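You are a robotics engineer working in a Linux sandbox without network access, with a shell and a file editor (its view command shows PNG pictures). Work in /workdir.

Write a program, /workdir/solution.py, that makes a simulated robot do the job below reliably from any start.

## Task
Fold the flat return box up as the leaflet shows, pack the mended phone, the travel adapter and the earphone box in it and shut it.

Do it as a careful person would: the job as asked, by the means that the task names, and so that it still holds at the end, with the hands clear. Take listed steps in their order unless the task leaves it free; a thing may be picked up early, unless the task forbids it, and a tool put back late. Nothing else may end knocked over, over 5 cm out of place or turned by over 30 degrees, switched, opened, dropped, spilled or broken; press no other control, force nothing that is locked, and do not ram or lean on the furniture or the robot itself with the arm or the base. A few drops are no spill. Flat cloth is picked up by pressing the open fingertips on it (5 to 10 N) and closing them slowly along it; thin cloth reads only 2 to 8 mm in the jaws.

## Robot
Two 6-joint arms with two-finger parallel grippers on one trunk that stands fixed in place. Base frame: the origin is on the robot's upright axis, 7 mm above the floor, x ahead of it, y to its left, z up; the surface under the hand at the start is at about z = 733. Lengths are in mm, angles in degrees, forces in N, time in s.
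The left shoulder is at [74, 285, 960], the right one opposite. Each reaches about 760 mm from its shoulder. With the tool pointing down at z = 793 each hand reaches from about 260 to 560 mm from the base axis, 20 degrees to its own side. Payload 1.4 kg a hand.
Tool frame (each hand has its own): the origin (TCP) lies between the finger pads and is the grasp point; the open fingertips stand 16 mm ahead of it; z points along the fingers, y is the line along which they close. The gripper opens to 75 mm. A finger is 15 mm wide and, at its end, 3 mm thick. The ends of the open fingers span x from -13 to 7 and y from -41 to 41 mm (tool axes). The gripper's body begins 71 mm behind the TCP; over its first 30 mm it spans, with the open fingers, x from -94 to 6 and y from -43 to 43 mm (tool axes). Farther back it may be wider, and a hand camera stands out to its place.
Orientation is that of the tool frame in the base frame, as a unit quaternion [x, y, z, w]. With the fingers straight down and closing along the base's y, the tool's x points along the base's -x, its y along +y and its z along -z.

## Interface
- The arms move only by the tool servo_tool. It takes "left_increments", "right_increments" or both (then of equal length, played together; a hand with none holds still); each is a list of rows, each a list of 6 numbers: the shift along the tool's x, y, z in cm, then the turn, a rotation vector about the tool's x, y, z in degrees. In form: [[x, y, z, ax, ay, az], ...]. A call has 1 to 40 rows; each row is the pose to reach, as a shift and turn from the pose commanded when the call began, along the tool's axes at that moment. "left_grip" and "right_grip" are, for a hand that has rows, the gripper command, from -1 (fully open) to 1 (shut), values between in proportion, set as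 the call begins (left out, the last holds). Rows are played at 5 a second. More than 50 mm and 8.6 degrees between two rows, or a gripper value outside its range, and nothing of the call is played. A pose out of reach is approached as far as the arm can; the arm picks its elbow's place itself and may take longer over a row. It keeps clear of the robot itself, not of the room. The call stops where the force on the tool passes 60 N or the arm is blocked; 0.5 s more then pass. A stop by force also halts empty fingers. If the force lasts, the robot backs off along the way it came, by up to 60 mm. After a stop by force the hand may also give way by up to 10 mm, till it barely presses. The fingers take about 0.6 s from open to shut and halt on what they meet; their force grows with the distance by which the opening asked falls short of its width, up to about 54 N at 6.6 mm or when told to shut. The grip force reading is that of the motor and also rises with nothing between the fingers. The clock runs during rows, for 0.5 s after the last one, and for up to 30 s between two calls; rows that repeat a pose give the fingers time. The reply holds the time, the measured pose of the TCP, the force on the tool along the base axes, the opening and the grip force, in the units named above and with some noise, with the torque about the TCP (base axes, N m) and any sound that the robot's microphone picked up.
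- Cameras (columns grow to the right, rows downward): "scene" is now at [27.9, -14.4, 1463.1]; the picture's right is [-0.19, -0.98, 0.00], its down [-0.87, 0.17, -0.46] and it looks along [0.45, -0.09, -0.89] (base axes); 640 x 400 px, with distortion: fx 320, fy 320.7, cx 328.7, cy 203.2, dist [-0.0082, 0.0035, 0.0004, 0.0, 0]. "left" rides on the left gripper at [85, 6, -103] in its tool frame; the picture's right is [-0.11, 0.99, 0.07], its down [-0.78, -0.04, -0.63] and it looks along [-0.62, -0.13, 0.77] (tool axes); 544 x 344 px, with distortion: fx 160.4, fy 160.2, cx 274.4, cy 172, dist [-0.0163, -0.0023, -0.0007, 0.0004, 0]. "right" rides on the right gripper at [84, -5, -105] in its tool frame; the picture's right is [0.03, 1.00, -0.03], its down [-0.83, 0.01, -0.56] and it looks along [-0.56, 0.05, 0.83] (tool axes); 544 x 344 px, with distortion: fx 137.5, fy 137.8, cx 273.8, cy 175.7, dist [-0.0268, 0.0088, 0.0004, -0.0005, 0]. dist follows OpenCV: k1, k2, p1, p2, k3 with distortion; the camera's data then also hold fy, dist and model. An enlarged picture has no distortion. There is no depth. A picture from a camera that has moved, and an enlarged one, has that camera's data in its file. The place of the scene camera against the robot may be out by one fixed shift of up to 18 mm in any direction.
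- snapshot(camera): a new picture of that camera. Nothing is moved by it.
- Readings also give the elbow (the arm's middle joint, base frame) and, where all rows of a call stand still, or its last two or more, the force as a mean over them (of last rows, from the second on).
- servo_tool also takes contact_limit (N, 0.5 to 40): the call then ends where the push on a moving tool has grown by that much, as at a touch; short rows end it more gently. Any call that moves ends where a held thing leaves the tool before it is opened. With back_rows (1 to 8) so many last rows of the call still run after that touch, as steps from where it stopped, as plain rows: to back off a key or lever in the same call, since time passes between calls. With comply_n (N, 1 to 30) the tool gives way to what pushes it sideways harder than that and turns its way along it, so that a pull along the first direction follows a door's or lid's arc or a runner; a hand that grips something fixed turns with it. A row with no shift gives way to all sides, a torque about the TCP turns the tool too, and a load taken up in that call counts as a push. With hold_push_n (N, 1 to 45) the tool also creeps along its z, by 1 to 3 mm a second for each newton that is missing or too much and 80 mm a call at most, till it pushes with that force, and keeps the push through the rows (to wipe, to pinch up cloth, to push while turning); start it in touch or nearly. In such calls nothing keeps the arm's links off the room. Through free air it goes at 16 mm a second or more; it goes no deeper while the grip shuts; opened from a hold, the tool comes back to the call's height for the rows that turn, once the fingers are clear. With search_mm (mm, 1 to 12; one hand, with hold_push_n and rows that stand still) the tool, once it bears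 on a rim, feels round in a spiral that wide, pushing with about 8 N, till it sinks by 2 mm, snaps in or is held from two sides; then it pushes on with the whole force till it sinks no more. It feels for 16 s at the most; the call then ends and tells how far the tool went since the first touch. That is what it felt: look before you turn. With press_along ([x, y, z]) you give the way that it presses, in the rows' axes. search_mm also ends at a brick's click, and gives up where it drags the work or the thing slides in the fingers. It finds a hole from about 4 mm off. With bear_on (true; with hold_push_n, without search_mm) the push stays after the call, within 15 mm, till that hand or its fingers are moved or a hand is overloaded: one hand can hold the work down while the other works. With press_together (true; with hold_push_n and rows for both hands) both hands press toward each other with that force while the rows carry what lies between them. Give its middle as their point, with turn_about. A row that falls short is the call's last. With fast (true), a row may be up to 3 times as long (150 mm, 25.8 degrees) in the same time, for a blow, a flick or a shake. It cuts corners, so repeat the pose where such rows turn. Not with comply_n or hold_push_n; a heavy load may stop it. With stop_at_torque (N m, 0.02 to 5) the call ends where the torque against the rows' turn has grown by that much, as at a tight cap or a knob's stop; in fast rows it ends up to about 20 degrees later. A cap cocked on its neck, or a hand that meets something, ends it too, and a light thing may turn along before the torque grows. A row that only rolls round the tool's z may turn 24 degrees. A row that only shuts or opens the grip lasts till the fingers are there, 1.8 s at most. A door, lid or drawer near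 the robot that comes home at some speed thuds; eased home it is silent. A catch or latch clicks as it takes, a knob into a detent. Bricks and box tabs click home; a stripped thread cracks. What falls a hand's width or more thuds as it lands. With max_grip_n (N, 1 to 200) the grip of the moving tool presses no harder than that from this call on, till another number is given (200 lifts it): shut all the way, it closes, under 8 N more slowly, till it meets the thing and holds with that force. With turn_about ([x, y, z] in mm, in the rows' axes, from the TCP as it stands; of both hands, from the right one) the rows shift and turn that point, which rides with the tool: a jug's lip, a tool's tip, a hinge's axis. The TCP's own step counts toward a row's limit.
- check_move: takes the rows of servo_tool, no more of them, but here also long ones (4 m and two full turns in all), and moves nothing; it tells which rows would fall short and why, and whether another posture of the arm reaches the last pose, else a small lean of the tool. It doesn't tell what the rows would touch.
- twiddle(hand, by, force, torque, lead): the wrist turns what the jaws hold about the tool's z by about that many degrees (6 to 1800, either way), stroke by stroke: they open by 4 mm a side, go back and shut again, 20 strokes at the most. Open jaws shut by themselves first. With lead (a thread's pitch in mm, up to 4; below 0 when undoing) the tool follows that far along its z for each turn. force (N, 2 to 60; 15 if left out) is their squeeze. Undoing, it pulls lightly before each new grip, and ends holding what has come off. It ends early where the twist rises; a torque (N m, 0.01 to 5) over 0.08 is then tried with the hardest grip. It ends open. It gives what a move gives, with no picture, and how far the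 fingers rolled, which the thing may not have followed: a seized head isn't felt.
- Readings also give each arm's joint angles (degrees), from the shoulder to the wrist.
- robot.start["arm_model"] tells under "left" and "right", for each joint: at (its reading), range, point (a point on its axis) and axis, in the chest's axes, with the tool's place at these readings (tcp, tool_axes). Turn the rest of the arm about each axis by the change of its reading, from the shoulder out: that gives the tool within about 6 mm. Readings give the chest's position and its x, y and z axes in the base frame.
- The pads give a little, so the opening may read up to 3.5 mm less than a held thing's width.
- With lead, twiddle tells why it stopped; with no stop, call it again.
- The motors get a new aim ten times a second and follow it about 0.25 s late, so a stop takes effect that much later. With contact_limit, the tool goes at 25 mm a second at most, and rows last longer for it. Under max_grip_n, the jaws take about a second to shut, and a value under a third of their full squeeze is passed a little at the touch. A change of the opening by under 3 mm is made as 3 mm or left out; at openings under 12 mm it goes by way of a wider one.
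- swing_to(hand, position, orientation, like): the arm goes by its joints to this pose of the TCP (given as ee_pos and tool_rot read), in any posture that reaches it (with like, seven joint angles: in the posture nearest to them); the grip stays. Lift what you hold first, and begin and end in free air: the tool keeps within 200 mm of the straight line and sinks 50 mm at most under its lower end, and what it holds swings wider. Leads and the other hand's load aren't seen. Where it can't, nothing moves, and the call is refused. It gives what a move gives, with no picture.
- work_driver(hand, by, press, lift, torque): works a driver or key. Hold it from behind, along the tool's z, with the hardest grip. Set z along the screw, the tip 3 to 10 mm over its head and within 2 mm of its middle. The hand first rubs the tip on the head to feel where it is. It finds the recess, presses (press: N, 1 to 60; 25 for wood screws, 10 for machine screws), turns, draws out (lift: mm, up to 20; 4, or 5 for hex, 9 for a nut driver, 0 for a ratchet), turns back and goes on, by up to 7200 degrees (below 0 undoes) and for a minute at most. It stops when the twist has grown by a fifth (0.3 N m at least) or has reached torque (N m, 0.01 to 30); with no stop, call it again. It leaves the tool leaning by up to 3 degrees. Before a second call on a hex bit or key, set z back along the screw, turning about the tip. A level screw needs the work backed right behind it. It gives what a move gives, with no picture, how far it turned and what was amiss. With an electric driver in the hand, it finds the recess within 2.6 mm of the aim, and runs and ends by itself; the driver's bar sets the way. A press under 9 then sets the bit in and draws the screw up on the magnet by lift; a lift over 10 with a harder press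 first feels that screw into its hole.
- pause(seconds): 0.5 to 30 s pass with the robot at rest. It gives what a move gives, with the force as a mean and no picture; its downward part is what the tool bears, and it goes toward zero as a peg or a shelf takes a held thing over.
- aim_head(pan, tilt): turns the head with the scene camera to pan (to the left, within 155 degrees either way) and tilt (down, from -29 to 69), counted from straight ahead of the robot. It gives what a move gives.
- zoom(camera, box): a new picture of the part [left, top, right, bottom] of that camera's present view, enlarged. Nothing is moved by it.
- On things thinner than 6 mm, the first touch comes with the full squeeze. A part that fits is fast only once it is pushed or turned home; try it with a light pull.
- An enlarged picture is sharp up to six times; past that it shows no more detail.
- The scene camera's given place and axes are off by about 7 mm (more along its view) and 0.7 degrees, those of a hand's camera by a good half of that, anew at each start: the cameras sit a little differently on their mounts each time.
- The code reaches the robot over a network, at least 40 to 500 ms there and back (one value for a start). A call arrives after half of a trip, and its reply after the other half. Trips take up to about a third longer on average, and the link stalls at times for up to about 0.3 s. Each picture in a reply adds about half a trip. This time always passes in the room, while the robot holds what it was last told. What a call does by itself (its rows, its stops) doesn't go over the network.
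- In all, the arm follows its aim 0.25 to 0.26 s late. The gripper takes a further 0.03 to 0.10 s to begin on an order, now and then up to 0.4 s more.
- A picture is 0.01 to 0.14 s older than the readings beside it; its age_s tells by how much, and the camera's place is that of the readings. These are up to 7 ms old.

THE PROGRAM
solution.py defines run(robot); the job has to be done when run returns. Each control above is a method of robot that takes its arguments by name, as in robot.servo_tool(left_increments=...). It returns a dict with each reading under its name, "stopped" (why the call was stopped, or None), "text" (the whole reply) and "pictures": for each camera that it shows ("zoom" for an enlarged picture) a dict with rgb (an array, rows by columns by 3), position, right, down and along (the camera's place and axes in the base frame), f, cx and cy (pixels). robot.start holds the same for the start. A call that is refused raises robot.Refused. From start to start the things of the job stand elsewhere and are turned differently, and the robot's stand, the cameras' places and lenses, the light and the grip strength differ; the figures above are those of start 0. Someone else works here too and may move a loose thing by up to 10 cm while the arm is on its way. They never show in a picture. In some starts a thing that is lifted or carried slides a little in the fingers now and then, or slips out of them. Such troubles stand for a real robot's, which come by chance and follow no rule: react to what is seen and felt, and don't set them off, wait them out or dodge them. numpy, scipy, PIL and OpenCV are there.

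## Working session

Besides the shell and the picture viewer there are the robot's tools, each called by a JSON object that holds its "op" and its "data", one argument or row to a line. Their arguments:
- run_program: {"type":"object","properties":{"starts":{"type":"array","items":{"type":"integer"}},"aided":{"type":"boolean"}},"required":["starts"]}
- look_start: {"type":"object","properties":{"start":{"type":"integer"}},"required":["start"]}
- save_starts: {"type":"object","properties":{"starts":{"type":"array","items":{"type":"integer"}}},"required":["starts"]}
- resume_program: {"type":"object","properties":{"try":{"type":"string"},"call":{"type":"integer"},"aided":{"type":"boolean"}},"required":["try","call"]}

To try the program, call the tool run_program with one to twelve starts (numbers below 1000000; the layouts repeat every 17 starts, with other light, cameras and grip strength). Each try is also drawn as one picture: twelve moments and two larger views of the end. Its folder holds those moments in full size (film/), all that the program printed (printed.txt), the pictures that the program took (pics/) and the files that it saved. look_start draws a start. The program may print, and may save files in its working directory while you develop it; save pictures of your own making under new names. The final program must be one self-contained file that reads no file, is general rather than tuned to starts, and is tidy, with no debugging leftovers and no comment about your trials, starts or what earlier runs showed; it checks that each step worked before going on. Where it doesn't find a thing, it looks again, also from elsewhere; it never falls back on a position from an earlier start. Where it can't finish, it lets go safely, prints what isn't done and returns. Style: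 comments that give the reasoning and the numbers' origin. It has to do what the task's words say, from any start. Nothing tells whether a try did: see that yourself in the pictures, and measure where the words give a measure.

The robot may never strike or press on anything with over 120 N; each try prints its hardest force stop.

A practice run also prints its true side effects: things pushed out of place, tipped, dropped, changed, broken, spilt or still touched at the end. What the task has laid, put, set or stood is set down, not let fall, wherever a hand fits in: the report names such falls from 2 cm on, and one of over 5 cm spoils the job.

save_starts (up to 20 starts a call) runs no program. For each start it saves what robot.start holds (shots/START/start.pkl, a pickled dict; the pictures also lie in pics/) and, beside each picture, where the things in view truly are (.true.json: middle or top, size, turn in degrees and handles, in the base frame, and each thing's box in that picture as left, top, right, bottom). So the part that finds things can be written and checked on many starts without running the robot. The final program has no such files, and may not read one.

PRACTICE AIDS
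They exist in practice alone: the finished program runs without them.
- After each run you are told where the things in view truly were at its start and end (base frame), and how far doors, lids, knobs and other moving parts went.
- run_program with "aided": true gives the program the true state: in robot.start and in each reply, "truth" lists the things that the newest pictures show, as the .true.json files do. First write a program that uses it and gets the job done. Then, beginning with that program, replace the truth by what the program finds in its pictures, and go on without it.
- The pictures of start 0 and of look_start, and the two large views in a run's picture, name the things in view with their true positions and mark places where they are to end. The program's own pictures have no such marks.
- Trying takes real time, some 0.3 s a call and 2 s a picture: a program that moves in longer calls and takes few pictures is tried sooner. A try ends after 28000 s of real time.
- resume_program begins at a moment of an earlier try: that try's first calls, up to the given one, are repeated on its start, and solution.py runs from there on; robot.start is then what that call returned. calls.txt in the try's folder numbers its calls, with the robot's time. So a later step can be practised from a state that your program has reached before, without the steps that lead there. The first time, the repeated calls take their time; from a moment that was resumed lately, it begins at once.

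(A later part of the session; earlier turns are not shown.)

```bash
cd /workdir && cat src/job.py
```

```text
# ---------------------------------------------------------------- the job
# How far ahead the box stands (mm), and which of its points must be over the table. The hands work between the
# shoulder plate (x = 230) and the end of their reach (630), so the box comes nearer for the work on its lid.
FOR_SIDES, FOR_FRONT, FOR_WINGS, FOR_FLAP, FOR_SHUTTING = (430, -55), (430, -205), (325, -5), (325, -45), (420, -100)
# Where the other hand pins the card meanwhile (x, y, heading, leans), clear of the working hand and the raised panels.
PIN_FOR_SIDES, PIN_FOR_FRONT, PIN_FOR_ROLL = (-22, 32, 180, -7, 20), (-25, -35, 155, 3, 38), (25, 39, 125, 4, 22)
PIN_FOR_WINGS, PIN_FOR_FLAP = (180, 30, 125, -10, 28), (-10, 20, 95, 0, 30)
GRASP_HEIGHT = 8.0   # mm: the fingertips stay above the cables that lie beside the phone
RAISED = 15.0        # mm: a fingertip gets under an edge that stands so high


class Job(Worker):
    """The steps. Each returns whether a look confirmed it, and may be called again."""

    def square_up(self):
        """Lay the blank square to the robot, and calibrate the arms there."""
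        self.find_blank()
        if not self.is_at(self.square_place(), 15, 8, 6):
            self.calibrate(SURVEY_POSES[:3])
            self.lay_square()
            self.find_blank()
        self.calibrate(SURVEY_POSES)
        return self.is_at(self.square_place(), 25, 25, 10)

    def side_up(self, arm):
        name = self.side_of(arm)
        rest, ears = self.angles[name], [name.replace("side", end + " ear") for end in ("front", "back")]
        self.working = {name: (0, 110), **dict.fromkeys(ears, (-60, 10))}
        if self.attempt and self.angles[self.side_of(self.rig.left)] < 5:          # something may have been put beside it
            self.lay_square()
        elif self.attempt and arm is self.rig.right and self.facing > 0:
            self.bring(*FOR_SIDES)
        self.hold(self.rig.other(arm), *PIN_FOR_SIDES)
        if self.rise(name) < RAISED:
            self.pry(arm, (-15, arm.sign * 140.6), (0, -arm.sign), arm.name + " side", 16, 5, (180, 0, 0))
            self.look(None, {name: (0, 25, 70)})          # on a slippery table the card gives way
        self.travel({arm: self.at(attitude(180, 0, 35, arm.sign), (0, arm.sign * 155, 5))}, height=60, grip=0)
        # Angle, part of the width, N toward the crease, N round it. The first two slide along the table. Past 140 degrees
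        # the ears have to give way, which takes 15 N. A crease keeps 0.55 of a bend that lasts 2.5 s.
        steps = np.array([(2, 1.15, 0, -3), (3, 0.88, 3, -3), (25, 0.8, 2.5, 3.5), (45, 0.75, 1, 5), (70, 0.68, 0, 5),
                          (95, 0.65, 0, 5), (115, 0.68, 0.5, 6), (135, 0.72, 1, 7), (155, 0.72, 1.5, 22)])
        if rest > 20:
            steps[:, 2:] *= np.clip((steps[:, :1] - rest) / 40, 0, 1)
        self.fold_up(arm, steps, 2.5 if rest < 70 else 0.5)
        return self.check(arm, {name: 90, **dict.fromkeys(ears, -35)})[name] > 83 - self.attempt

    def ear_in(self, arm, end):
        side, name = arm.name + " side", f"{arm.name} {end} ear"
        self.working = {side: (55, 105), name: (-50, 105)}
        self.bring(*FOR_SIDES)
        self.hold(self.rig.other(arm), *PIN_FOR_SIDES)
        through = self.fold_ear(arm, end)
        if end == "back":
            self.right_side(arm)
        seen = self.check(arm, {name: 82 if through else 20})
        return through and seen[name] > 70 - 3 * self.attempt

    def front_up(self):
        arm, holder = self.rig.arms
        walls = {name: (50, self.angles[name], 95) for name in FOLDS if "side" in name}
        self.working = {"front": (0, 95), "top": (0, 95), "inner": (0, 100)}
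        if "click" not in self.rig.heard:
            self.bring(*FOR_FRONT)
            if self.attempt:          # only a view from the side tells the three folds apart
                self.travel({arm: self.at(attitude(90, 10, 25), (-100, 150, 110))}, height=110, grip=0)
                self.check(arm)
            if self.rise("inner") < RAISED:
                self.hold(holder, *PIN_FOR_FRONT)
                self.pry(arm, (-176, 54), (1, 0), "front", 11, 3, (86, 0, 20), bites=2)
                self.look(arm, {"front": (0, 15, 50), "top": (0, 15, 50)})
                if self.rise("inner") < RAISED:
                    return False
            self.hold(holder, *PIN_FOR_ROLL)
            try:
                self.roll_front(arm)
                self.click_home(arm, holder)
            finally:          # unlatched, the wall springs open and would wedge itself in the jaws
                self.rig.move({arm: arm.stay()}, push={arm: NO_PUSH}, grip={arm: 70}, dwell=4, max_grip_n=200)
            self.let_up(arm, (0, 0, 115 - self.tip(arm)[2]))
            self.say("off", arm)  # DEV
        self.park(arm, holder)
        self.look(None, {**walls, "front": (40, 90, 95), "top": (50, 90, 95), "inner": (40, 90, 100)})
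        if self.angles["front"] < 62:          # it springs back to 52 degrees
            self.rig.heard = ""
            return False
        self.angles.update({"front": 90, "top": 90, "inner": 90, "left front ear": 90, "right front ear": 90})
        # Tabs that only stand on the floor look the same as those in their slots, but they haven't clicked.
        return "click" in self.rig.heard

    def back_up(self):
        arm, holder = self.rig.arms
        self.working = {"rock": (0, 70)}
        if self.angles["rock"] < 10:
            self.bring(*FOR_WINGS)
        self.hold(holder, *PIN_FOR_WINGS)
        self.fold_back(arm)
        return self.check(arm, {"rock": 44})["rock"] > 33

    def wing_in(self, arm):
        name, rock = arm.name + " wing", self.angles["rock"]
        self.working = {name: (0, 105), "rock": (rock - 8, rock + 4)}
        if self.angles[name] < 30:
            self.raise_wing(arm)
            if self.check(arm, {name: 45})[name] < 30:
                return False
        self.hold(self.rig.other(arm), *PIN_FOR_WINGS)
        self.travel({arm: self.at(attitude(180, -12, 35, arm.sign), (198, arm.sign * 138, 18))}, grip=0)
        # Angle, part of the width, N toward the crease, N round it.
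        steps = [(22, 1.0, 0, 0), (45, 0.8, 0.5, 2), (70, 0.75, 0, 4.5), (95, 0.7, 0, 5), (125, 0.72, 1, 6), (152, 0.72, 1.5, 6)]
        # A wing that stays short of 90 degrees may land on the side's rim: it passes it by only 1.3 mm.
        self.fold_up(arm, steps, 4, 198, 87.2, 41, -12)
        return self.check(arm, {name: 93})[name] > 88 - self.attempt

    def flap_in(self):
        arm, holder = self.rig.arms
        self.bring(*FOR_FLAP)
        self.hold(holder, *PIN_FOR_FLAP)
        if self.attempt:
            self.look_at_lid((0, 30, 75))
        self.fold_flap(arm)
        return self.look_at_lid((0, 57, 75))["flap"] > 42

    def look_at_lid(self, flap):
        """The left hand's camera sees the open lid in profile. flap is (least, expected, most)."""
        arm, lid = self.rig.left, self.angles["lid"]
        self.travel({arm: self.at(attitude(90, -14, 25), (150, 170, 130))}, height=max(130, self.tip(arm)[2]), grip=0)
        return self.look(arm, {"rock": (0, 0, 60), "back": (0, 43, 95), "lid": (-15, lid if lid > 12 else 0, 100), "flap": flap})

    def stand_tray(self):
        arm, other = self.rig.arms
        self.release()
        self.park(other)
        self.right_tray(arm)
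        self.angles.update(back=self.angles["back"] + self.angles["rock"], rock=0.0)
        self.let_up(arm, (0, 0, 70))
        angles = self.look_at_lid((-1, 0, 1))
        return angles["rock"] < 8 and angles["back"] > 25

    def pry(self, arm, edge, inward, crease, push, lift, turn, bites=1):
        """Raise a flat panel: a fingertip presses against its cut edge and takes it up by friction.

        The finger's flank overhangs by 15 degrees, so the hand leans back as soon as the edge is off the table. Where it
        can't, a first short bite leaves the edge some millimetres up, so that in the second it cannot roll off the tip.
        """
        rig, holder, push = self.rig, self.rig.other(arm), push + min(self.attempt, 2)
        edge, inward = np.array([*edge, 0.0]), np.array([*inward, 0.0])
        axes = rot(np.cross(inward, EZ), 2.5) @ attitude(*turn, arm.sign)
        corner = TIP + (0, 9.5 * np.sign(axes[:, 1] @ inward), 0)
        # On a slippery table 6 N slide the card, so the holder pushes back for just as long as the finger bears on the edge.
        pin, brace = holder.push, holder.push - self.along(0.5 * push * inward)
        self.travel({arm: self.at(axes, edge - 9 * inward + 25 * EZ)}, height=65, grip=0)
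        for bite in range(1, bites + 1):
            rig.move({arm: self.at(axes, edge - 9 * inward - 2 * EZ)}, speed=40, dwell=1)
            rig.move({arm: shifted(arm.stay(), self.along(2 * inward - EZ))}, push={arm: self.along(4 * inward - 8 * EZ)})
            # The fingertips may stick on the table; opening them brings one to the edge all the same.
            rig.move({arm: arm.goal}, grip={arm: 14}, dwell=4)
            self.say("open", arm)  # DEV
            if self.tip(arm)[2] > 8:
                raise Failed("something lies beside the card")
            rig.move({arm: shifted(arm.stay(), self.along(inward)), holder: holder.goal},
                     push={arm: self.along(push * inward - 7 * EZ), holder: brace}, dwell=1)
            self.say("bear", arm)  # DEV
            if (self.tip(arm) - edge) @ inward > 18:
                raise Failed("the finger has slipped over the card's edge")
            from_pin, (_, point, axis, _) = self.tip(arm) + axes @ (corner - TIP) - self.tip(holder) * FLAT, PANELS[crease]
            for angles in ((0.5, 2, 3.5 if bites > 1 else 6), range(9, 50, 5))[:1 + (bite == bites)]:
                path, forces, braces, start = [], [], [], from_pin + self.tip(holder) * FLAT
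                for angle in angles:
                    fold = turn_about(axis, (*point, 0), angle)
                    lean = rot(np.cross(inward, EZ), min(2 * angle, 12) * (bites == 1))
                    path.append(self.at(lean @ axes, start + apply(fold, edge) - edge, corner))
                    # The push turns less than the path: it would hold down a short panel that lags behind.
                    fade = np.interp(angle, (6, 20, 55), (1, 1, 0.7) if bite == 1 else (1, 0.6, 0.4))
                    force = fade * push * inward + lift * min(1.0, 0.1 + angle / 22) * EZ
                    forces.append(self.along(rot(axis, angle * (0.5 if bites == 1 else 1)) @ force))
                    braces.append(pin + (brace - pin) * fade * (angle < 30))          # by then the crease has given way
                if FINE:  # DEV
                    for p, f, b in zip(path[:-1], forces, braces): rig.move({arm: p, holder: holder.goal}, push={arm: f, holder: b}, speed=40); self.say("fine", arm)  # DEV
                    path, forces, braces = path[-1:], forces[-1:], braces[-1:]  # DEV
                rig.move({arm: path, holder: [holder.goal] * len(path)}, push={arm: forces, holder: braces}, speed=40)
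                self.say("lift", arm)  # DEV
                if angle > 9 or (self.tip(arm) - self.tip(holder) - from_pin) @ inward > 12:          # done, or slipped off
                    rig.move({arm: arm.stay(), holder: holder.goal}, push={arm: NO_PUSH, holder: pin})
                    self.let_up(arm, -22 * inward + 12 * EZ)          # back along the arc, since the panel follows the finger
                    self.say("let go", arm)  # DEV
                    return
            rig.move({arm: arm.stay(), holder: holder.goal}, push={arm: NO_PUSH, holder: pin})
            rig.move({arm: shifted(arm.goal, self.along(-4 * inward))}, grip={arm: 0}, dwell=3)
            self.say("bitten", arm)  # DEV

    def fold_ear(self, arm, end):
        s, e = arm.sign, -1 if end == "front" else 1
        side, name = arm.name + " side", f"{arm.name} {end} ear"
        path, forces = [], []
        for angle in (-45, -10, 22, 45, 68, 90) + ((116, 141) if end == "front" else (105, 117)):
            part = np.clip(angle / 90, 0, 1)
            axes = attitude(50, 0, 22 - 12 * part, s) if e < 0 else attitude(180 - 45 * part, -20, 25 - 10 * part, s)
            panel = panel_poses({side: min(self.angles[side], 92) - 3 * part, name: angle})[name]
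            # A low push tips the side in least: the ear's corner would else dip into the seams that it passes over.
            path.append(self.at(axes, apply(panel, (e * 106, s * np.interp(angle, (45, 90), (107, 120)), np.interp(angle, (-45, 30), (-34, -5))))))
            forces.append(self.along(panel[:3, 2] * 2.0 * (angle > 0)))
        self.travel({arm: path[0]}, height=80)
        self.rig.move({arm: path[1:]}, push={arm: forces[1:]}, speed=70, dwell=1)
        self.say("ear", arm)  # DEV
        self.rig.take(self.rig.robot.pause(seconds=5))
        lack = np.linalg.norm(apply(arm.now, TIP) - apply(arm.goal, TIP))
        self.rig.move({arm: path[-3:1:-1]}, push={arm: NO_PUSH}, speed=90)
        self.say("ear free %.0f" % lack, arm)  # DEV
        return lack < 22

    def right_side(self, arm):
        """The ears have pulled the side outward, which lifts their ends above the front wall: push it upright again."""
        path = [self.at(attitude(180, 0, 30, arm.sign), (0, arm.sign * y, 27)) for y in (135, 93, 135)]
        self.travel({arm: path[0]}, height=75)
        self.rig.move({arm: path[1]}, push={arm: self.along((0, -4 * arm.sign, 0))}, speed=50, dwell=10)
        self.say("upright", arm)  # DEV
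        self.rig.move({arm: path[2]}, push={arm: NO_PUSH}, speed=40)

    def roll_front(self, arm):
        """Raise the front wall, and push its top and inner wall over and down until the jaws stand astride it.

        Sticky pads don't slide on the card, so the fingertip stays 40 mm from the last crease all the way. Pushed
        nearer to that crease, the inner wall would jam where its tabs have to ride over the floor.
        """
        rig = self.rig
        # Rows: x and z of the inner fingertip, opening, lean, and for the roll the N inward and downward.
        if self.angles["front"] + self.angles["top"] + self.angles["inner"] < 90:
            self.travel({arm: self.on_front(arm, -190, 6, 0, -5)}, height=self.rise("inner") + 25, grip=0)
            path = [(-172, 4, 0, -10), (-155, 30, 0, -16), (-128, 60, 0, -20), (-100, 82, 0, -20)]
            over = [(-85, 89, 30, -20, 2, 0), (-69, 94, 64, -20, 3, 0), (-47, 89, 64, -18, 4, 2), (-31, 77, 64, -16, 3, 4.5),
                    (-26, 56, 62, -10, 1, 5.5), (-27, 45, 50, -7, 1, 5.5)]
        else:          # folded before and sprung half way back: the outer finger raises it
            self.travel({arm: self.on_front(arm, -44, 45, 72, -14)}, height=110, grip=72)
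            path = [(-30, 52, 72, -16), (-12, 64, 72, -24)]
            over = [(-28, 58, 50, -24, 6, 0), (-28, 45, 47, -14, 5, 3)]
        rig.move({arm: [self.on_front(arm, *p) for p in path]}, push={arm: self.along((3, 0, 0))}, speed=60)
< truncated lines 239-447 >
...g(*FOR_SHUTTING)
        self.release()
        self.park(*self.rig.arms)
        self.look()
        done, place = self.packed(item) if self.attempt else (False, None)
        if done:
            return True
        arm, pitch, place = self.pick(item, self.find(item) if place is None else place)
        # How far from the item's middle, pins included, the fingers have taken it, counted toward the camera.
        grasp = inv(place) @ arm.now
        along = (apply(grasp, TIP)[0] - item.pins / 2) * np.sign(grasp[0, 0])
        self.rig.carrying = True
        try:
            self.carry(arm, item, flat_pose(*slot, CARD, arm.sign * 90) @ tip_at(attitude(0, np.clip(pitch, 12, 22)), (along, 0, GRASP_HEIGHT)))
        finally:
            self.put_down(arm)
        self.park(arm)
        self.look()
        return self.packed(item)[0]

    def put_down(self, arm):
        """Lower what the hand holds until something bears it, open a little and draw the fingers out."""
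        self.rig.carrying = False
        self.rig.take(self.robot.pause(seconds=0.5))
        if arm.width > 10:
            self.rig.move({arm: shifted(arm.goal, (GRASP_HEIGHT - 3 - self.tip(arm)[2]) * EZ)}, speed=35, dwell=1)
        self.say("down", arm)  # DEV
        self.rig.move({arm: arm.stay()}, grip={arm: arm.width + 7}, dwell=4, max_grip_n=200)
        self.let_up(arm, (0, 0, 80 - self.tip(arm)[2]))
        self.say("out", arm)  # DEV

    def steps(self):
        """In the leaflet's order."""
        left, right = self.rig.arms
        ears = [(f"folding the {arm.name} {end} ear in", self.ear_in, arm, end) for arm in (right, left) for end in ("front", "back")]
        return [("laying the flat box square", self.square_up),
                ("folding the left side up", self.side_up, left),
                ("folding the right side up", self.side_up, right),
                *ears,
                ("rolling the front wall over", self.front_up),
                ("folding the back wall up", self.back_up),
                ("folding the left wing in", self.wing_in, left),
                ("folding the right wing in", self.wing_in, right),
                ("standing the box on its floor", self.stand_tray),
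                ("folding the flap in", self.flap_in),
                ("packing the phone", self.pack, PHONE, (38, 8)),
                ("packing the travel adapter", self.pack, ADAPTER, (-19, 36)),
                ("packing the earphone box", self.pack, EARPHONES, (-19, -42)),
                ("shutting the lid", self.shut)]

    def persist(self, step, *details):
        """Try a step until a look confirms it. Returns what went wrong last, or None."""
        self.working = {}
        for self.attempt in range(6):
            try:
                if step(*details):
                    return None
                trouble = "it did not hold"
            except (Failed, self.robot.Refused) as error:
                trouble = str(error)
                self.trouble()  # DEV
                with suppress(Failed, self.robot.Refused):
                    self.back_off()
                    self.park(*self.rig.arms)
                    if self.table:
                        self.check()
                        self.survey()
            self.robot.note("AGAIN", step.__name__, trouble)  # DEV
            if self.attempt + 1 >= TRIES: break  # DEV
        return trouble

    def shove(self, to, down):
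        """Move the blank between two fingertips at its side edges: from above, they may grip it less than the table does.

        They bear on the table with down (N): sticky ones follow best without, slippery ones may need it to keep the edges.
        """
        rig, arms = self.rig, self.rig.arms

        def beside(arm, x, y=155, z=0):
            return self.at(attitude(180, 0, 3, arm.sign), (x, arm.sign * y, z))

        def merit(x):
            return min(min(30, self.table.room(beside(arm, x)[:3, 3])) * self.can_reach(arm, beside(arm, x)) for arm in arms) - abs(x) / 20
        x, before = max(range(-80, 81, 20), key=merit), self.box
        self.travel({arm: beside(arm, x, z=40) for arm in arms}, height=40)
        self.look()
        if self.is_at(before, 8, 8, 4):
            rig.move({arm: beside(arm, x, z=-6) for arm in arms}, speed=45, dwell=1)
            squeeze = {arm: self.along((0, -9.0 * arm.sign, 0)) for arm in arms}
            rig.move({arm: [arm.stay(), beside(arm, x, 143, self.tip(arm)[2])] for arm in arms},
                     push={arm: [-5 * EZ, squeeze[arm] - 3.5 * EZ] for arm in arms}, speed=25, dwell=1)
            self.say("squeeze", arms[0]); self.say("squeeze", arms[1])  # DEV
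            motion = [blend(self.box, to, s) @ inv(self.box) for s in np.linspace(0.1, 1, 10)]
            rig.move({arm: [m @ arm.goal for m in motion] for arm in arms},
                     push={arm: [m[:3, :3] @ squeeze[arm] - down * EZ for m in motion] for arm in arms}, speed=45, dwell=1)
            self.box = to
            rig.insist(arms, dict.fromkeys(arms, NO_PUSH), FLAT)
            self.say("shoved", arms[0]); self.say("shoved", arms[1])  # DEV
            rig.move({arm: [shifted(arm.stay(), self.along((0, y * arm.sign, z))) for y, z in ((0, 0), (8, 8), (12, 45))] for arm in arms},
                     push=dict.fromkeys(arms, NO_PUSH), speed=60)
            self.look()

    def fold_up(self, arm, steps, seconds, x=0.0, crease=HALF_Y, width=WALL, pitch=0):
        """With the fingertips behind a side or wing, press it far over for a while, since it springs half way back."""
        s = arm.sign

        def place(angle, radius=0.65):
            axes = attitude(180, pitch, np.clip(65 - 0.3 * angle, 20, 35), s)
            return self.at(axes, self.on_side(arm, angle, radius * width, 3, x, crease))
        forces = [self.along(rot(EX, s * a) @ (0, -s * inward, turning)) for a, _, inward, turning in steps]
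        self.rig.move({arm: [place(a, r) for a, r, _, _ in steps]}, push={arm: forces}, speed=45)
        self.say("up", arm)  # DEV
        self.rig.take(self.robot.pause(seconds=seconds))
        self.say("folded", arm)  # DEV
        if self.tip(arm)[2] < 5:
            raise Failed("the finger has slipped off the card")
        self.rig.move({arm: [place(120), place(85), place(50, 0.8), place(35, 1.35)]}, push={arm: NO_PUSH}, speed=70)
        self.say("free", arm)  # DEV

    def astride(self, arm, back, lid, reach, lean, width=72.0):
        """The pose with the open jaws over the flap's crease and the far fingertip so far past it, outside the lid."""
        s = arm.sign
        crease = apply(panel_poses({"back": back, "lid": lid})["lid"], (253.5, s * 22, CARD / 2))
        touch = crease + rot(-EY, max(back + lid, 90 - lean)) @ (-reach, 0, -CARD / 2)
        return self.at(rot(EY, lean) @ attitude(90, 0, np.interp(back + lid, (100, 135), (31, 41)), s), touch, (6, s * width / 2, 16))

    def on_front(self, arm, x, z, width, lean):
        """The pose with the jaws across the front wall, and the fingertip on the box's inner side at x, z."""
        return self.at(rot(EY, lean) @ attitude(90, 0, 25, arm.sign), (x, arm.sign * 55, z), (0, arm.sign * width / 2, 16))

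    def click_home(self, arm, presser):
        """The jaws squeeze the double wall, which brings the tabs over their slots, and the other hand presses on its top."""
        rig, axes = self.rig, attitude(180, 0, 22, presser.sign)
        for turn, force in enumerate((34, 38, 42)):
            # Leaning outward, the inner finger lifts the tabs over the floor. The closed wall is 9.7 mm thick.
            for _ in range(5):
                rig.move({arm: [self.on_front(arm, -63, 16, 9, lean) for lean in (3, 3, -5, -5, -5, 1 + turn, 1 + turn)]},
                         push={arm: self.along((1, 0, -2))}, grip={arm: 0}, dwell=1, max_grip_n=200)
                self.say("squeeze", arm)  # DEV
                if DRY: arm.width = 8  # DEV
                if arm.width < 9.7:
                    break
            if not 5 < arm.width < 11:
                raise Failed("the front wall has not closed between the jaws")
            if not turn:
                self.release()
                x = self.tip(arm)[0] + 4          # the box has followed the jaws; the pressing finger gives way to the front
                self.travel({presser: self.at(axes, (x, presser.sign * 50, 68))}, height=80)
                rig.move({presser: self.at(axes, (x, presser.sign * 50, 52))}, speed=35)
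            rig.move({presser: presser.goal}, push={presser: -force * EZ}, dwell=1)
            self.say("press", presser)  # DEV
            if self.tip(presser)[2] < 33:
                raise Failed("the finger has slipped off the front wall")
            # Sticky pads hold the inner wall up until they open.
            rig.move({arm: arm.stay()}, push={arm: NO_PUSH}, grip={arm: 16}, dwell=4)
            self.say("loose", arm)  # DEV
            if "click" in rig.heard:
                break
            rig.move({presser: presser.goal}, push={presser: -8 * EZ}, dwell=1)
        self.let_up(presser, (0, 0, 25))
        self.say("pressed", presser)  # DEV

    def raise_wing(self, arm):
        """One hand tips the tray back, so that the lid hovers. The other takes the wing in its jaws and bends it up."""
        rig, s, helper, rock = self.rig, arm.sign, self.rig.other(arm), self.angles["rock"]
        name = arm.name + " wing"

        def hook(angle, away=0.0):
            rim = apply(panel_poses({"rock": angle})["floor"], (-63, -s * 30, 51))
            return self.at(attitude(95, 0, 28, -s), rim + (9 + away, 0, -18))

        def jaws(hover, angle, away=0.0):
            grasp = tip_at(rot(EX, -s * 90) @ attitude(180, -12), (200, s * 104, CARD / 2))
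            return shifted(self.box @ panel_poses({"back": hover, name: angle})[name] @ grasp, self.along((0, s * away, 0)))
        self.release()
        # Slippery jaws would squeeze the card out if it lay more than 38 degrees askew in them.
        self.travel({helper: hook(rock, 20), arm: jaws(4.5, 34, 32)}, height=110, grip={helper: 0, arm: 36})
        rig.move({helper: [hook(rock), hook(max(rock - 12, 29))]}, speed=30, dwell=1)          # it would topple at 26 degrees
        self.say("tipped", helper)  # DEV
        rig.settle(arm, 2.5)
        rig.move({arm: jaws(4.5, 34)}, speed=30, dwell=1)
        self.say("under", arm)  # DEV
        rig.move({helper: hook(rock, 20)}, speed=60)
        rig.move({arm: arm.goal}, grip={arm: 0}, dwell=5)
        self.say("pinch", arm)  # DEV
        self.park(helper)
        rig.move({arm: [jaws(0, angle) for angle in (50, 70, 90, 105)]}, push={arm: -2 * EZ}, dwell=4)
        self.say("bent", arm)  # DEV
        rig.move({arm: jaws(0, 60)}, push={arm: NO_PUSH})
        rig.move({arm: arm.goal}, grip={arm: 24}, dwell=3)
        self.let_up(arm, (0, s * 30, 45))

    def carry(self, arm, item, target):
        """Take an item to just over its target (box frame): low, in case it slips out, and round the raised lid."""
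        def go(stage):
            if abs(arm.width - item.size[1]) > 9:
                raise Failed(f"the {item.name} is not in the fingers")
            self.travel({arm: stage}, height=apply(stage, TIP)[2] - self.box[2, 3])
            self.say("carry", arm)  # DEV
        go(shifted(arm.goal, 35 * EZ))
        x, y, _ = self.tip(arm)
        if x > 40 and max(x, abs(y)) > HALF_Y:
            wide = np.sign(y) * max(abs(y), 195)
            go(shifted(arm.goal, self.along((0, wide - y, 10))))
            go(self.box @ shifted(target, (-10, wide - apply(target, TIP)[1], 55)))
        before = self.box
        go(shifted(before @ target, 65 * EZ))
        self.look()
        if self.is_at(before, 6, 6, 3):          # the look without the hand in the way was the better one
            self.box = before
        go(shifted(self.box @ target, 65 * EZ))
        self.rig.settle(arm)
        self.rig.move({arm: shifted(self.box @ target, 10 * EZ)}, speed=50, dwell=1)
        self.rig.settle(arm, 2.5)
        self.say("low", arm)  # DEV

    def square_place(self):
        return self.table.station(*FOR_SIDES, 0 if self.facing > 0 else 180)

    def lay_square(self):
        to = self.square_place()
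        for down in (0, 0, 4, 0):
            if not self.is_at(to, 12, 8, 5):
                self.release()
                self.shove(to, down)

    def bend_flap(self, arm):
        """The far finger slides along the lid toward its hinge, so that the near one bends the flap in.

        It takes 98 degrees to pass inside the front wall; over 125 would spoil the flap's spring, which keeps the lid shut.
        The near fingertip stays 26 mm under the lid: any deeper, the flap's edge would jam on its pad like a strut.
        """
        rig, lean, reach = self.rig, -1, 28
        rig.move({arm: self.astride(arm, 88, 65, reach, lean, 56)}, push={arm: -1.5 * EZ}, grip={arm: 56}, speed=35, dwell=1)
        for turn in range(12):
            angles = self.look(arm, {"back": (75, 88, 92), "lid": (40, 66, 95), "flap": (45, self.angles["flap"], 130)})
            lid = self.box @ panel_poses(angles)["lid"]
            beyond, _, depth = apply(inv(lid) @ arm.now, (6, -arm.sign * arm.width / 2, 16)) - (253.5, 0, 0)
            self.say("bend " + I(apply(inv(self.box) @ arm.goal, TIP)) + " near " + I((beyond, depth)) + " p " + I(arm.push), arm)  # DEV
            if beyond < -4.5:
                return
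            if beyond > 8:          # not yet on the flap; a degree of lean is a millimetre of depth
                lean += np.clip(depth - 26, -4, 4)
            step = np.clip((beyond + 7) / 2.5, 3.5, 10)
            reach += step
            rig.follow(arm, self.astride(arm, 88, 65, reach, lean, 56), self.along((0.1, 0, -0.06)) * step * (beyond < 15))
        raise Failed("the flap has not bent in")

    def lower_lid(self, arm, stop):
        """Swing the lid over until its flap hangs above the front wall; the stop then goes round the box."""
        rig = self.rig
        self.park(stop)
        angles = self.look_at_lid((52 - 8 * self.attempt, 57, 62 + 8 * self.attempt))
        self.plant(stop, -81, -5, 45, -15)
        back, lid = angles["back"], angles["lid"]
        self.travel({arm: shifted(self.astride(arm, back, lid, 14, -10), self.along(14 * EX))}, height=self.rise("flap") + 25, grip=72)
        self.say("astride", arm)  # DEV
        self.swing_lid(arm, back + lid, 152)
        self.let_up(stop, (-12, -40, 8))
        axes = attitude(90, 0, 35, stop.sign)
        rig.move({stop: [self.at(axes, p) for p in ((-95, -150, 40), (20, -170, 75))]})
        angles = self.look(stop, {"back": (30, 90, 100), "lid": (0, 60, 85), "flap": (40, 58, 100)})
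        if angles["back"] + angles["lid"] < 140:
            raise Failed("the lid has not followed the finger")
        rig.move({stop: [self.at(axes, p) for p in ((110, -150, 75), (110, -40, 75))]})
```

```bash
cd /workdir && sed -n 238,448p src/job.py
```

```text
        rig.move({arm: [self.on_front(arm, *p) for p in path]}, push={arm: self.along((3, 0, 0))}, speed=60)
        self.say("front up", arm)  # DEV
        self.angles.update(front=52, top=56, inner=50)          # where it springs back to
        for *place, inward, down in over + [(-32, 34, 43, -5, 2, 6), (-44, 22, 31, -3, 2, 7), (-48, 16, 26, -2, 2, 20)]:
            rig.move({arm: self.on_front(arm, *place)}, push={arm: self.along((inward, 0, -down))}, grip={arm: place[2]}, speed=45)
            self.say("roll", arm)  # DEV

    def fold_flap(self, arm):
        """Draw the lid up with the far finger, take the flap in the jaws and tip it toward the tray while the lid goes down."""
        rig, s = self.rig, arm.sign

        def flap(slope, fold):
            return self.box @ panel_poses({"back": slope, "flap": fold})["flap"]

        def hook(slope, away=0.0):
            end = apply(inv(self.box) @ flap(slope, self.angles["flap"]), (293.5, s * 25, 0))
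            return self.at(attitude(90, -8, 25, s), end + away * EX, (0, s * 32, -4))
        slope = self.angles["back"] + 0.75 * self.angles["lid"]
        self.travel({arm: hook(slope, 14)}, height=self.rise("flap") + 35, grip=64)
        self.say("behind flap", arm)  # DEV
        slopes = np.linspace(slope, 68, 5)
        rig.move({arm: [hook(a, -2) for a in slopes]}, push={arm: [self.along(rot(-EY, a) @ (-3, 0, 1)) for a in slopes]}, speed=50, dwell=1)
        self.say("lid up", arm)  # DEV
        if DRY: self.angles.update(back=75, flap=23)  # DEV
        held = inv(flap(75, 23)) @ self.at(attitude(90, -8, 25, s), apply(inv(self.box) @ flap(75, 23), (263, s * 17, CARD / 2)))
        rig.move({arm: flap(75, 23) @ held}, push={arm: NO_PUSH}, grip={arm: 30}, speed=30, dwell=2)
        rig.move({arm: arm.goal}, grip={arm: 0}, dwell=5, max_grip_n=30)
        self.say("pinch", arm)  # DEV
        # A slight pull keeps the crease between back wall and lid straight.
        bends = [(68, 36), (60, 50), (52, 66), (44, 82), (38, 96), (34, 108)]
        rig.move({arm: [flap(*b) @ held for b in bends]}, push={arm: [self.along(rot(-EY, b[0]) @ (3, 0, -1)) for b in bends]}, speed=60, dwell=10)
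        self.say("flap", arm)  # DEV
        if DRY: self.angles.update(back=43, flap=55)  # DEV
        rig.move({arm: [flap(*b) @ held for b in ((40, 85), (44, 60))]}, push={arm: NO_PUSH}, speed=60)
        rig.move({arm: arm.goal}, grip={arm: 40}, dwell=3, max_grip_n=200)
        self.let_up(arm, (-8, 10, 65))
        self.say("flap free", arm)  # DEV

    def swing_lid(self, arm, start, end):
        """Draw the lid from one slope to another. The back wall's crease is worked already, so it gives way first."""
        path, forces = [], []
        for slope in np.linspace(start, end, 11)[1:]:
            back = min(90, slope - self.angles["lid"] - np.interp(slope, (45, 100), (0, 12)))
            reach, lean = np.interp(slope, (75, 110), (14, 28)), np.interp(slope, (45, 80, 110, 135, 152), (-10, -16, -12, 6, 22))
            path.append(self.astride(arm, back, slope - back, reach, lean))
            forces.append(self.along((-1.6, 0, np.interp(slope, (45, 100), (0, -1.5)))))          # down, or the box tips
        self.rig.move({arm: path}, push={arm: forces}, speed=50, dwell=1)
        self.say("swing", arm)  # DEV

    def plant(self, arm, x, y, heading, lean):
        """Stand the shut fingers on the table against a wall of the box, as a stop for it."""
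        axes = attitude(heading, lean, 37, arm.sign)
        self.travel({arm: self.at(axes, (x + 10 * np.sign(x), y, 14))}, height=75, grip=0)
        self.rig.move({arm: self.at(axes, (x, y, 12))}, speed=35, dwell=1)
        self.rig.settle(arm, 2.5)
        self.rig.move({arm: self.at(axes, (x, y, 0))}, speed=35, dwell=1)
        self.rig.move({arm: arm.stay()}, push={arm: -12 * EZ}, dwell=1)
        self.say("stop", arm)  # DEV

    def shut(self):
        """The left hand works the lid. The right one is a stop, first before the box and then behind its back wall."""
        arm, stop = self.rig.arms
        self.working = {"rock": (0, 60), "back": (0, 95), "lid": (-15, 100), "flap": (0, 110)}
        if self.angles["back"] + self.angles["lid"] > 165:          # the flap is inside the wall already
            self.travel({arm: self.astride(arm, 88, 75, 50, 0)}, grip=72)
            self.press_home(arm)
        else:
            self.survey()          # the items are out of the way now, so the box can stand where the left hand reaches best
            self.bring(*FOR_SHUTTING)
            self.lower_lid(arm, stop)
            self.plant(stop, 80, 25, 100, 16)          # in line with the other hand, or the box would turn
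            self.bend_flap(arm)
            self.tuck(arm)
            self.press_home(arm)
            self.let_up(stop, (15, -60, 15))
        self.park(stop)
        self.travel({arm: self.at(attitude(110, -10, 35), (-30, 130, 60))})
        self.angles["flap"] = 86          # out of sight if all is well
        angles = self.look(arm, {"back": (30, 88, 95), "lid": (20, 93, 100)})
        return angles["back"] + angles["lid"] > 172

    def press_home(self, arm):
        """The far finger presses the lid down flush."""
        for lid in (88, 94, 94):
            self.rig.follow(arm, self.astride(arm, 88, lid, 50, 0))
            self.say("home p " + I(arm.push), arm)  # DEV
        self.rig.take(self.robot.pause(seconds=15))          # the lid's crease loses some of its spring
        self.say("pressed", arm)  # DEV
        self.let_up(arm, (0, 30 * arm.sign, 60))
        self.say("free", arm)  # DEV

    def fold_back(self, arm):
        """Fold the back wall's crease with the lid pinned flat: the stiff tray is the lever."""
        s, rock = arm.sign, self.angles["rock"]

        def place(angle, away=0.0):
            floor = panel_poses({"rock": angle})["floor"]
            return self.at(attitude(90, -8, 35, s), apply(floor, (-75 - away, s * 45, 36)))
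        self.travel({arm: place(rock, 14)}, height=self.rise("top") + 23, grip=0)
        self.rig.move({arm: place(rock, -1)}, push={arm: self.along(rot(EY, rock) @ (6, 0, 0))}, speed=35, dwell=1)
        self.say("at front", arm)  # DEV
        angles = np.linspace(rock + 8, 88, 9)
        self.rig.move({arm: [place(a) for a in angles]}, push={arm: [self.along(rot(EY, a) @ (8, 0, 0)) for a in angles]}, speed=55)
        if DRY: self.angles.update(rock=88); self.rig.move({arm: arm.goal})  # DEV
        self.say("rock", arm)  # DEV
        self.rig.take(self.rig.robot.pause(seconds=10))
        self.rig.move({arm: [place(70), place(55)]}, push={arm: [self.along(rot(EY, a) @ (5, 0, -1)) for a in (70, 55)]}, speed=60)
        if DRY: self.angles.update(rock=44)  # DEV
        self.let_up(arm, (-20, 0, 30))
        self.travel({arm: self.at(attitude(120, 0, 20, s), (40, s * 190, 140))})
        self.say("rocked", arm)  # DEV

    def right_tray(self, arm):
        """Press the tipped tray down on the table, which swings the lid up."""
        s, rock = arm.sign, self.angles["rock"]

        def place(angle, off=0.0):
            return self.at(attitude(100, 5 + angle / 4, 28, s), apply(panel_poses({"rock": angle})["floor"], (22, s * 5, CARD + off)))
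        self.travel({arm: place(rock, 85)}, height=100, grip=0)
        self.rig.move({arm: [place(a) for a in np.linspace(rock, 0, 5)] + [place(0, -3)]}, speed=50)
        self.say("righted", arm)  # DEV

    def tuck(self, arm):
        """The hand turns down with the lid, in small steps, since the near finger must not get caught inside the wall."""
        if SPOIL and not self.attempt: raise Failed("test")  # DEV
        step = self.box @ turn_about(-EY, (HALF_X + 3, 0, 51), 2) @ inv(self.box)
        while apply(inv(self.box) @ arm.now, (6, -arm.sign * arm.width / 2, 16))[2] > 58:
            if arm.push[2] < -11:          # any more would flatten it
                raise Failed("the flap has met the front wall")
            self.rig.follow(arm, step @ arm.goal)
            self.say("in " + I(apply(inv(self.box) @ arm.goal, TIP)) + " p " + I(arm.push), arm)  # DEV
        if self.look(arm, {"back": (80, 88, 92), "lid": (60, 84, 95), "flap": (45, 105, 130)})["flap"] < 80:
            raise Failed("the flap has not gone in")
        # The near finger lets go of the flap and leaves over the front wall.
        for lid, lean, width in ((80, -9, 56), (84, 0, 72)):
            self.rig.move({arm: self.astride(arm, 88, lid, 50, lean, width)}, push={arm: -2.5 * EZ}, grip={arm: width}, speed=30, dwell=1)
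            if DRY: self.angles.update(lid=lid, flap=90)  # DEV
            self.say("home", arm)  # DEV

    def packed(self, item):
        """Whether the item lies in the tray, clear of the lid's wings and flap; also its pose, if it is in there."""
        inner = np.abs(apply(inv(self.box), PLAN)[..., :2]) < (HALF_X, HALF_Y)
        match, place = self.zoom(self.box[:3, 3], 130).find_item(item, self.box[2, 3] + CARD, inner.all(-1))
        self.spotted("in box", item, match, place)  # DEV
        if match < 1.15:
            return False, None
        x, y, _ = apply(inv(self.box) @ place, [(a, b * item.size[1] / 2, 0) for a in (-item.size[0] / 2, item.size[0] / 2 + item.pins) for b in (-1, 1)]).T
        return -55 < x.min() and x.max() < 74 and np.abs(y).max() < 85, place

    def find(self, item):
        """Search the table for an item: in three enlarged pictures, and then from above with each hand."""
        z, where = self.box[2, 3], (self.table.top > 0) & ~around(self.box, 90)
        enough = item.match - 0.05 * self.attempt
        sights = [self.zoom((500, y, z), 290) for y in (260, 0, -260)]
        match, place = max((s.find_item(item, z, where) for s in sights), key=lambda m: m[0])
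        self.spotted("scene", item, match, place)  # DEV
        for arm in self.rig.arms:
            if match < enough:
                self.travel({arm: tip_at(attitude(180, -10, 0, arm.sign), (450, arm.sign * 230, z + 150))})
                match, place = self.hand_sight(arm).find_item(item, z, where)
                self.park(arm)
        if match < enough:
            raise Failed(f"the {item.name} is not to be seen")
        match, closer = self.zoom(place[:3, 3], 110).find_item(item, z, around(place, 25))
        self.spotted("closer", item, match, closer)  # DEV
        return closer if match > 1.4 else place

    def choose_grasp(self, item, place):
        """The arm, the pose of its fingers across the item's width, and how far the hand leans toward its camera.

        About 15 degrees of that lean will keep the fingers' backs off the tray's side; more, or a roll, extends the reach.
        """
        def has_room(grasp):
            parts = apply(grasp, [(90, 0, -122), (-95, 40, -60), (-95, -40, -60), (0, 45, -60), (0, -45, -60)])
            x, y, z = apply(inv(self.box), parts).T
            on_box = (np.abs(y) < 105) & (np.abs(x - 75) < 165) & (z < np.interp(x, (70, 190), (65, 180)))
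            return not on_box.any() and self.table.between_ends(parts)

        arms = sorted(self.rig.arms, key=lambda arm: -arm.sign * place[1, 3])
        leans = sorted(product(range(-20, 40, 7), range(-30, 31, 6)), key=lambda a: abs(a[0] - 16) + 2 * abs(a[1]))
        for arm, (pitch, roll) in product(arms, leans):
            for turned in sorted((place, place @ flat_pose(0, 0, 0, 180)), key=lambda t: t[0, 0] - arm.sign * t[1, 0]):
                grasp = turned @ tip_at(rot(EX, roll) @ attitude(0, pitch), (-4, 0, GRASP_HEIGHT))
                q = arm.solve(grasp)
                if q is not None and q[2] > 42 and all(self.can_reach(arm, shifted(grasp, h * EZ)) for h in (0, 70)) and has_room(grasp):
                    return arm, grasp, pitch
        raise Failed(f"the {item.name} is out of reach")

    def pick(self, item, place):
        """Hover, look whether the item is still there, and take it."""
        arm, grasp, pitch = self.choose_grasp(item, place)
        self.travel({arm: shifted(grasp, 70 * EZ)}, height=0, grip=item.size[1] + 18)
        match, seen = self.hand_sight(arm).find_item(item, place[2, 3], around(place, 30))
        self.spotted("hand", item, match, seen)  # DEV
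        # The item's body may hide its pins from this camera.
        seen = min((seen, seen @ flat_pose(0, 0, 0, 180)), key=lambda way: gap(place, way)[1])
        if match < 0.85 or max(gap(place, seen)) > 18:
            raise Failed(f"the {item.name} is no longer where it was seen")
        grasp = seen @ inv(place) @ grasp
        self.rig.move({arm: shifted(grasp, 22 * EZ)}, speed=60, dwell=1)
        self.rig.settle(arm, 2.5)
        self.rig.move({arm: grasp}, speed=35, dwell=1)
        self.rig.settle(arm)
        self.say("at item", arm)  # DEV
        self.rig.move({arm: arm.goal}, grip={arm: 0}, dwell=6, max_grip_n=item.squeeze)
        self.say("grip", arm)  # DEV
        return arm, pitch, seen

    def pack(self, item, slot):
        self.bring(*FOR_SHUTTING)
        self.release()
```

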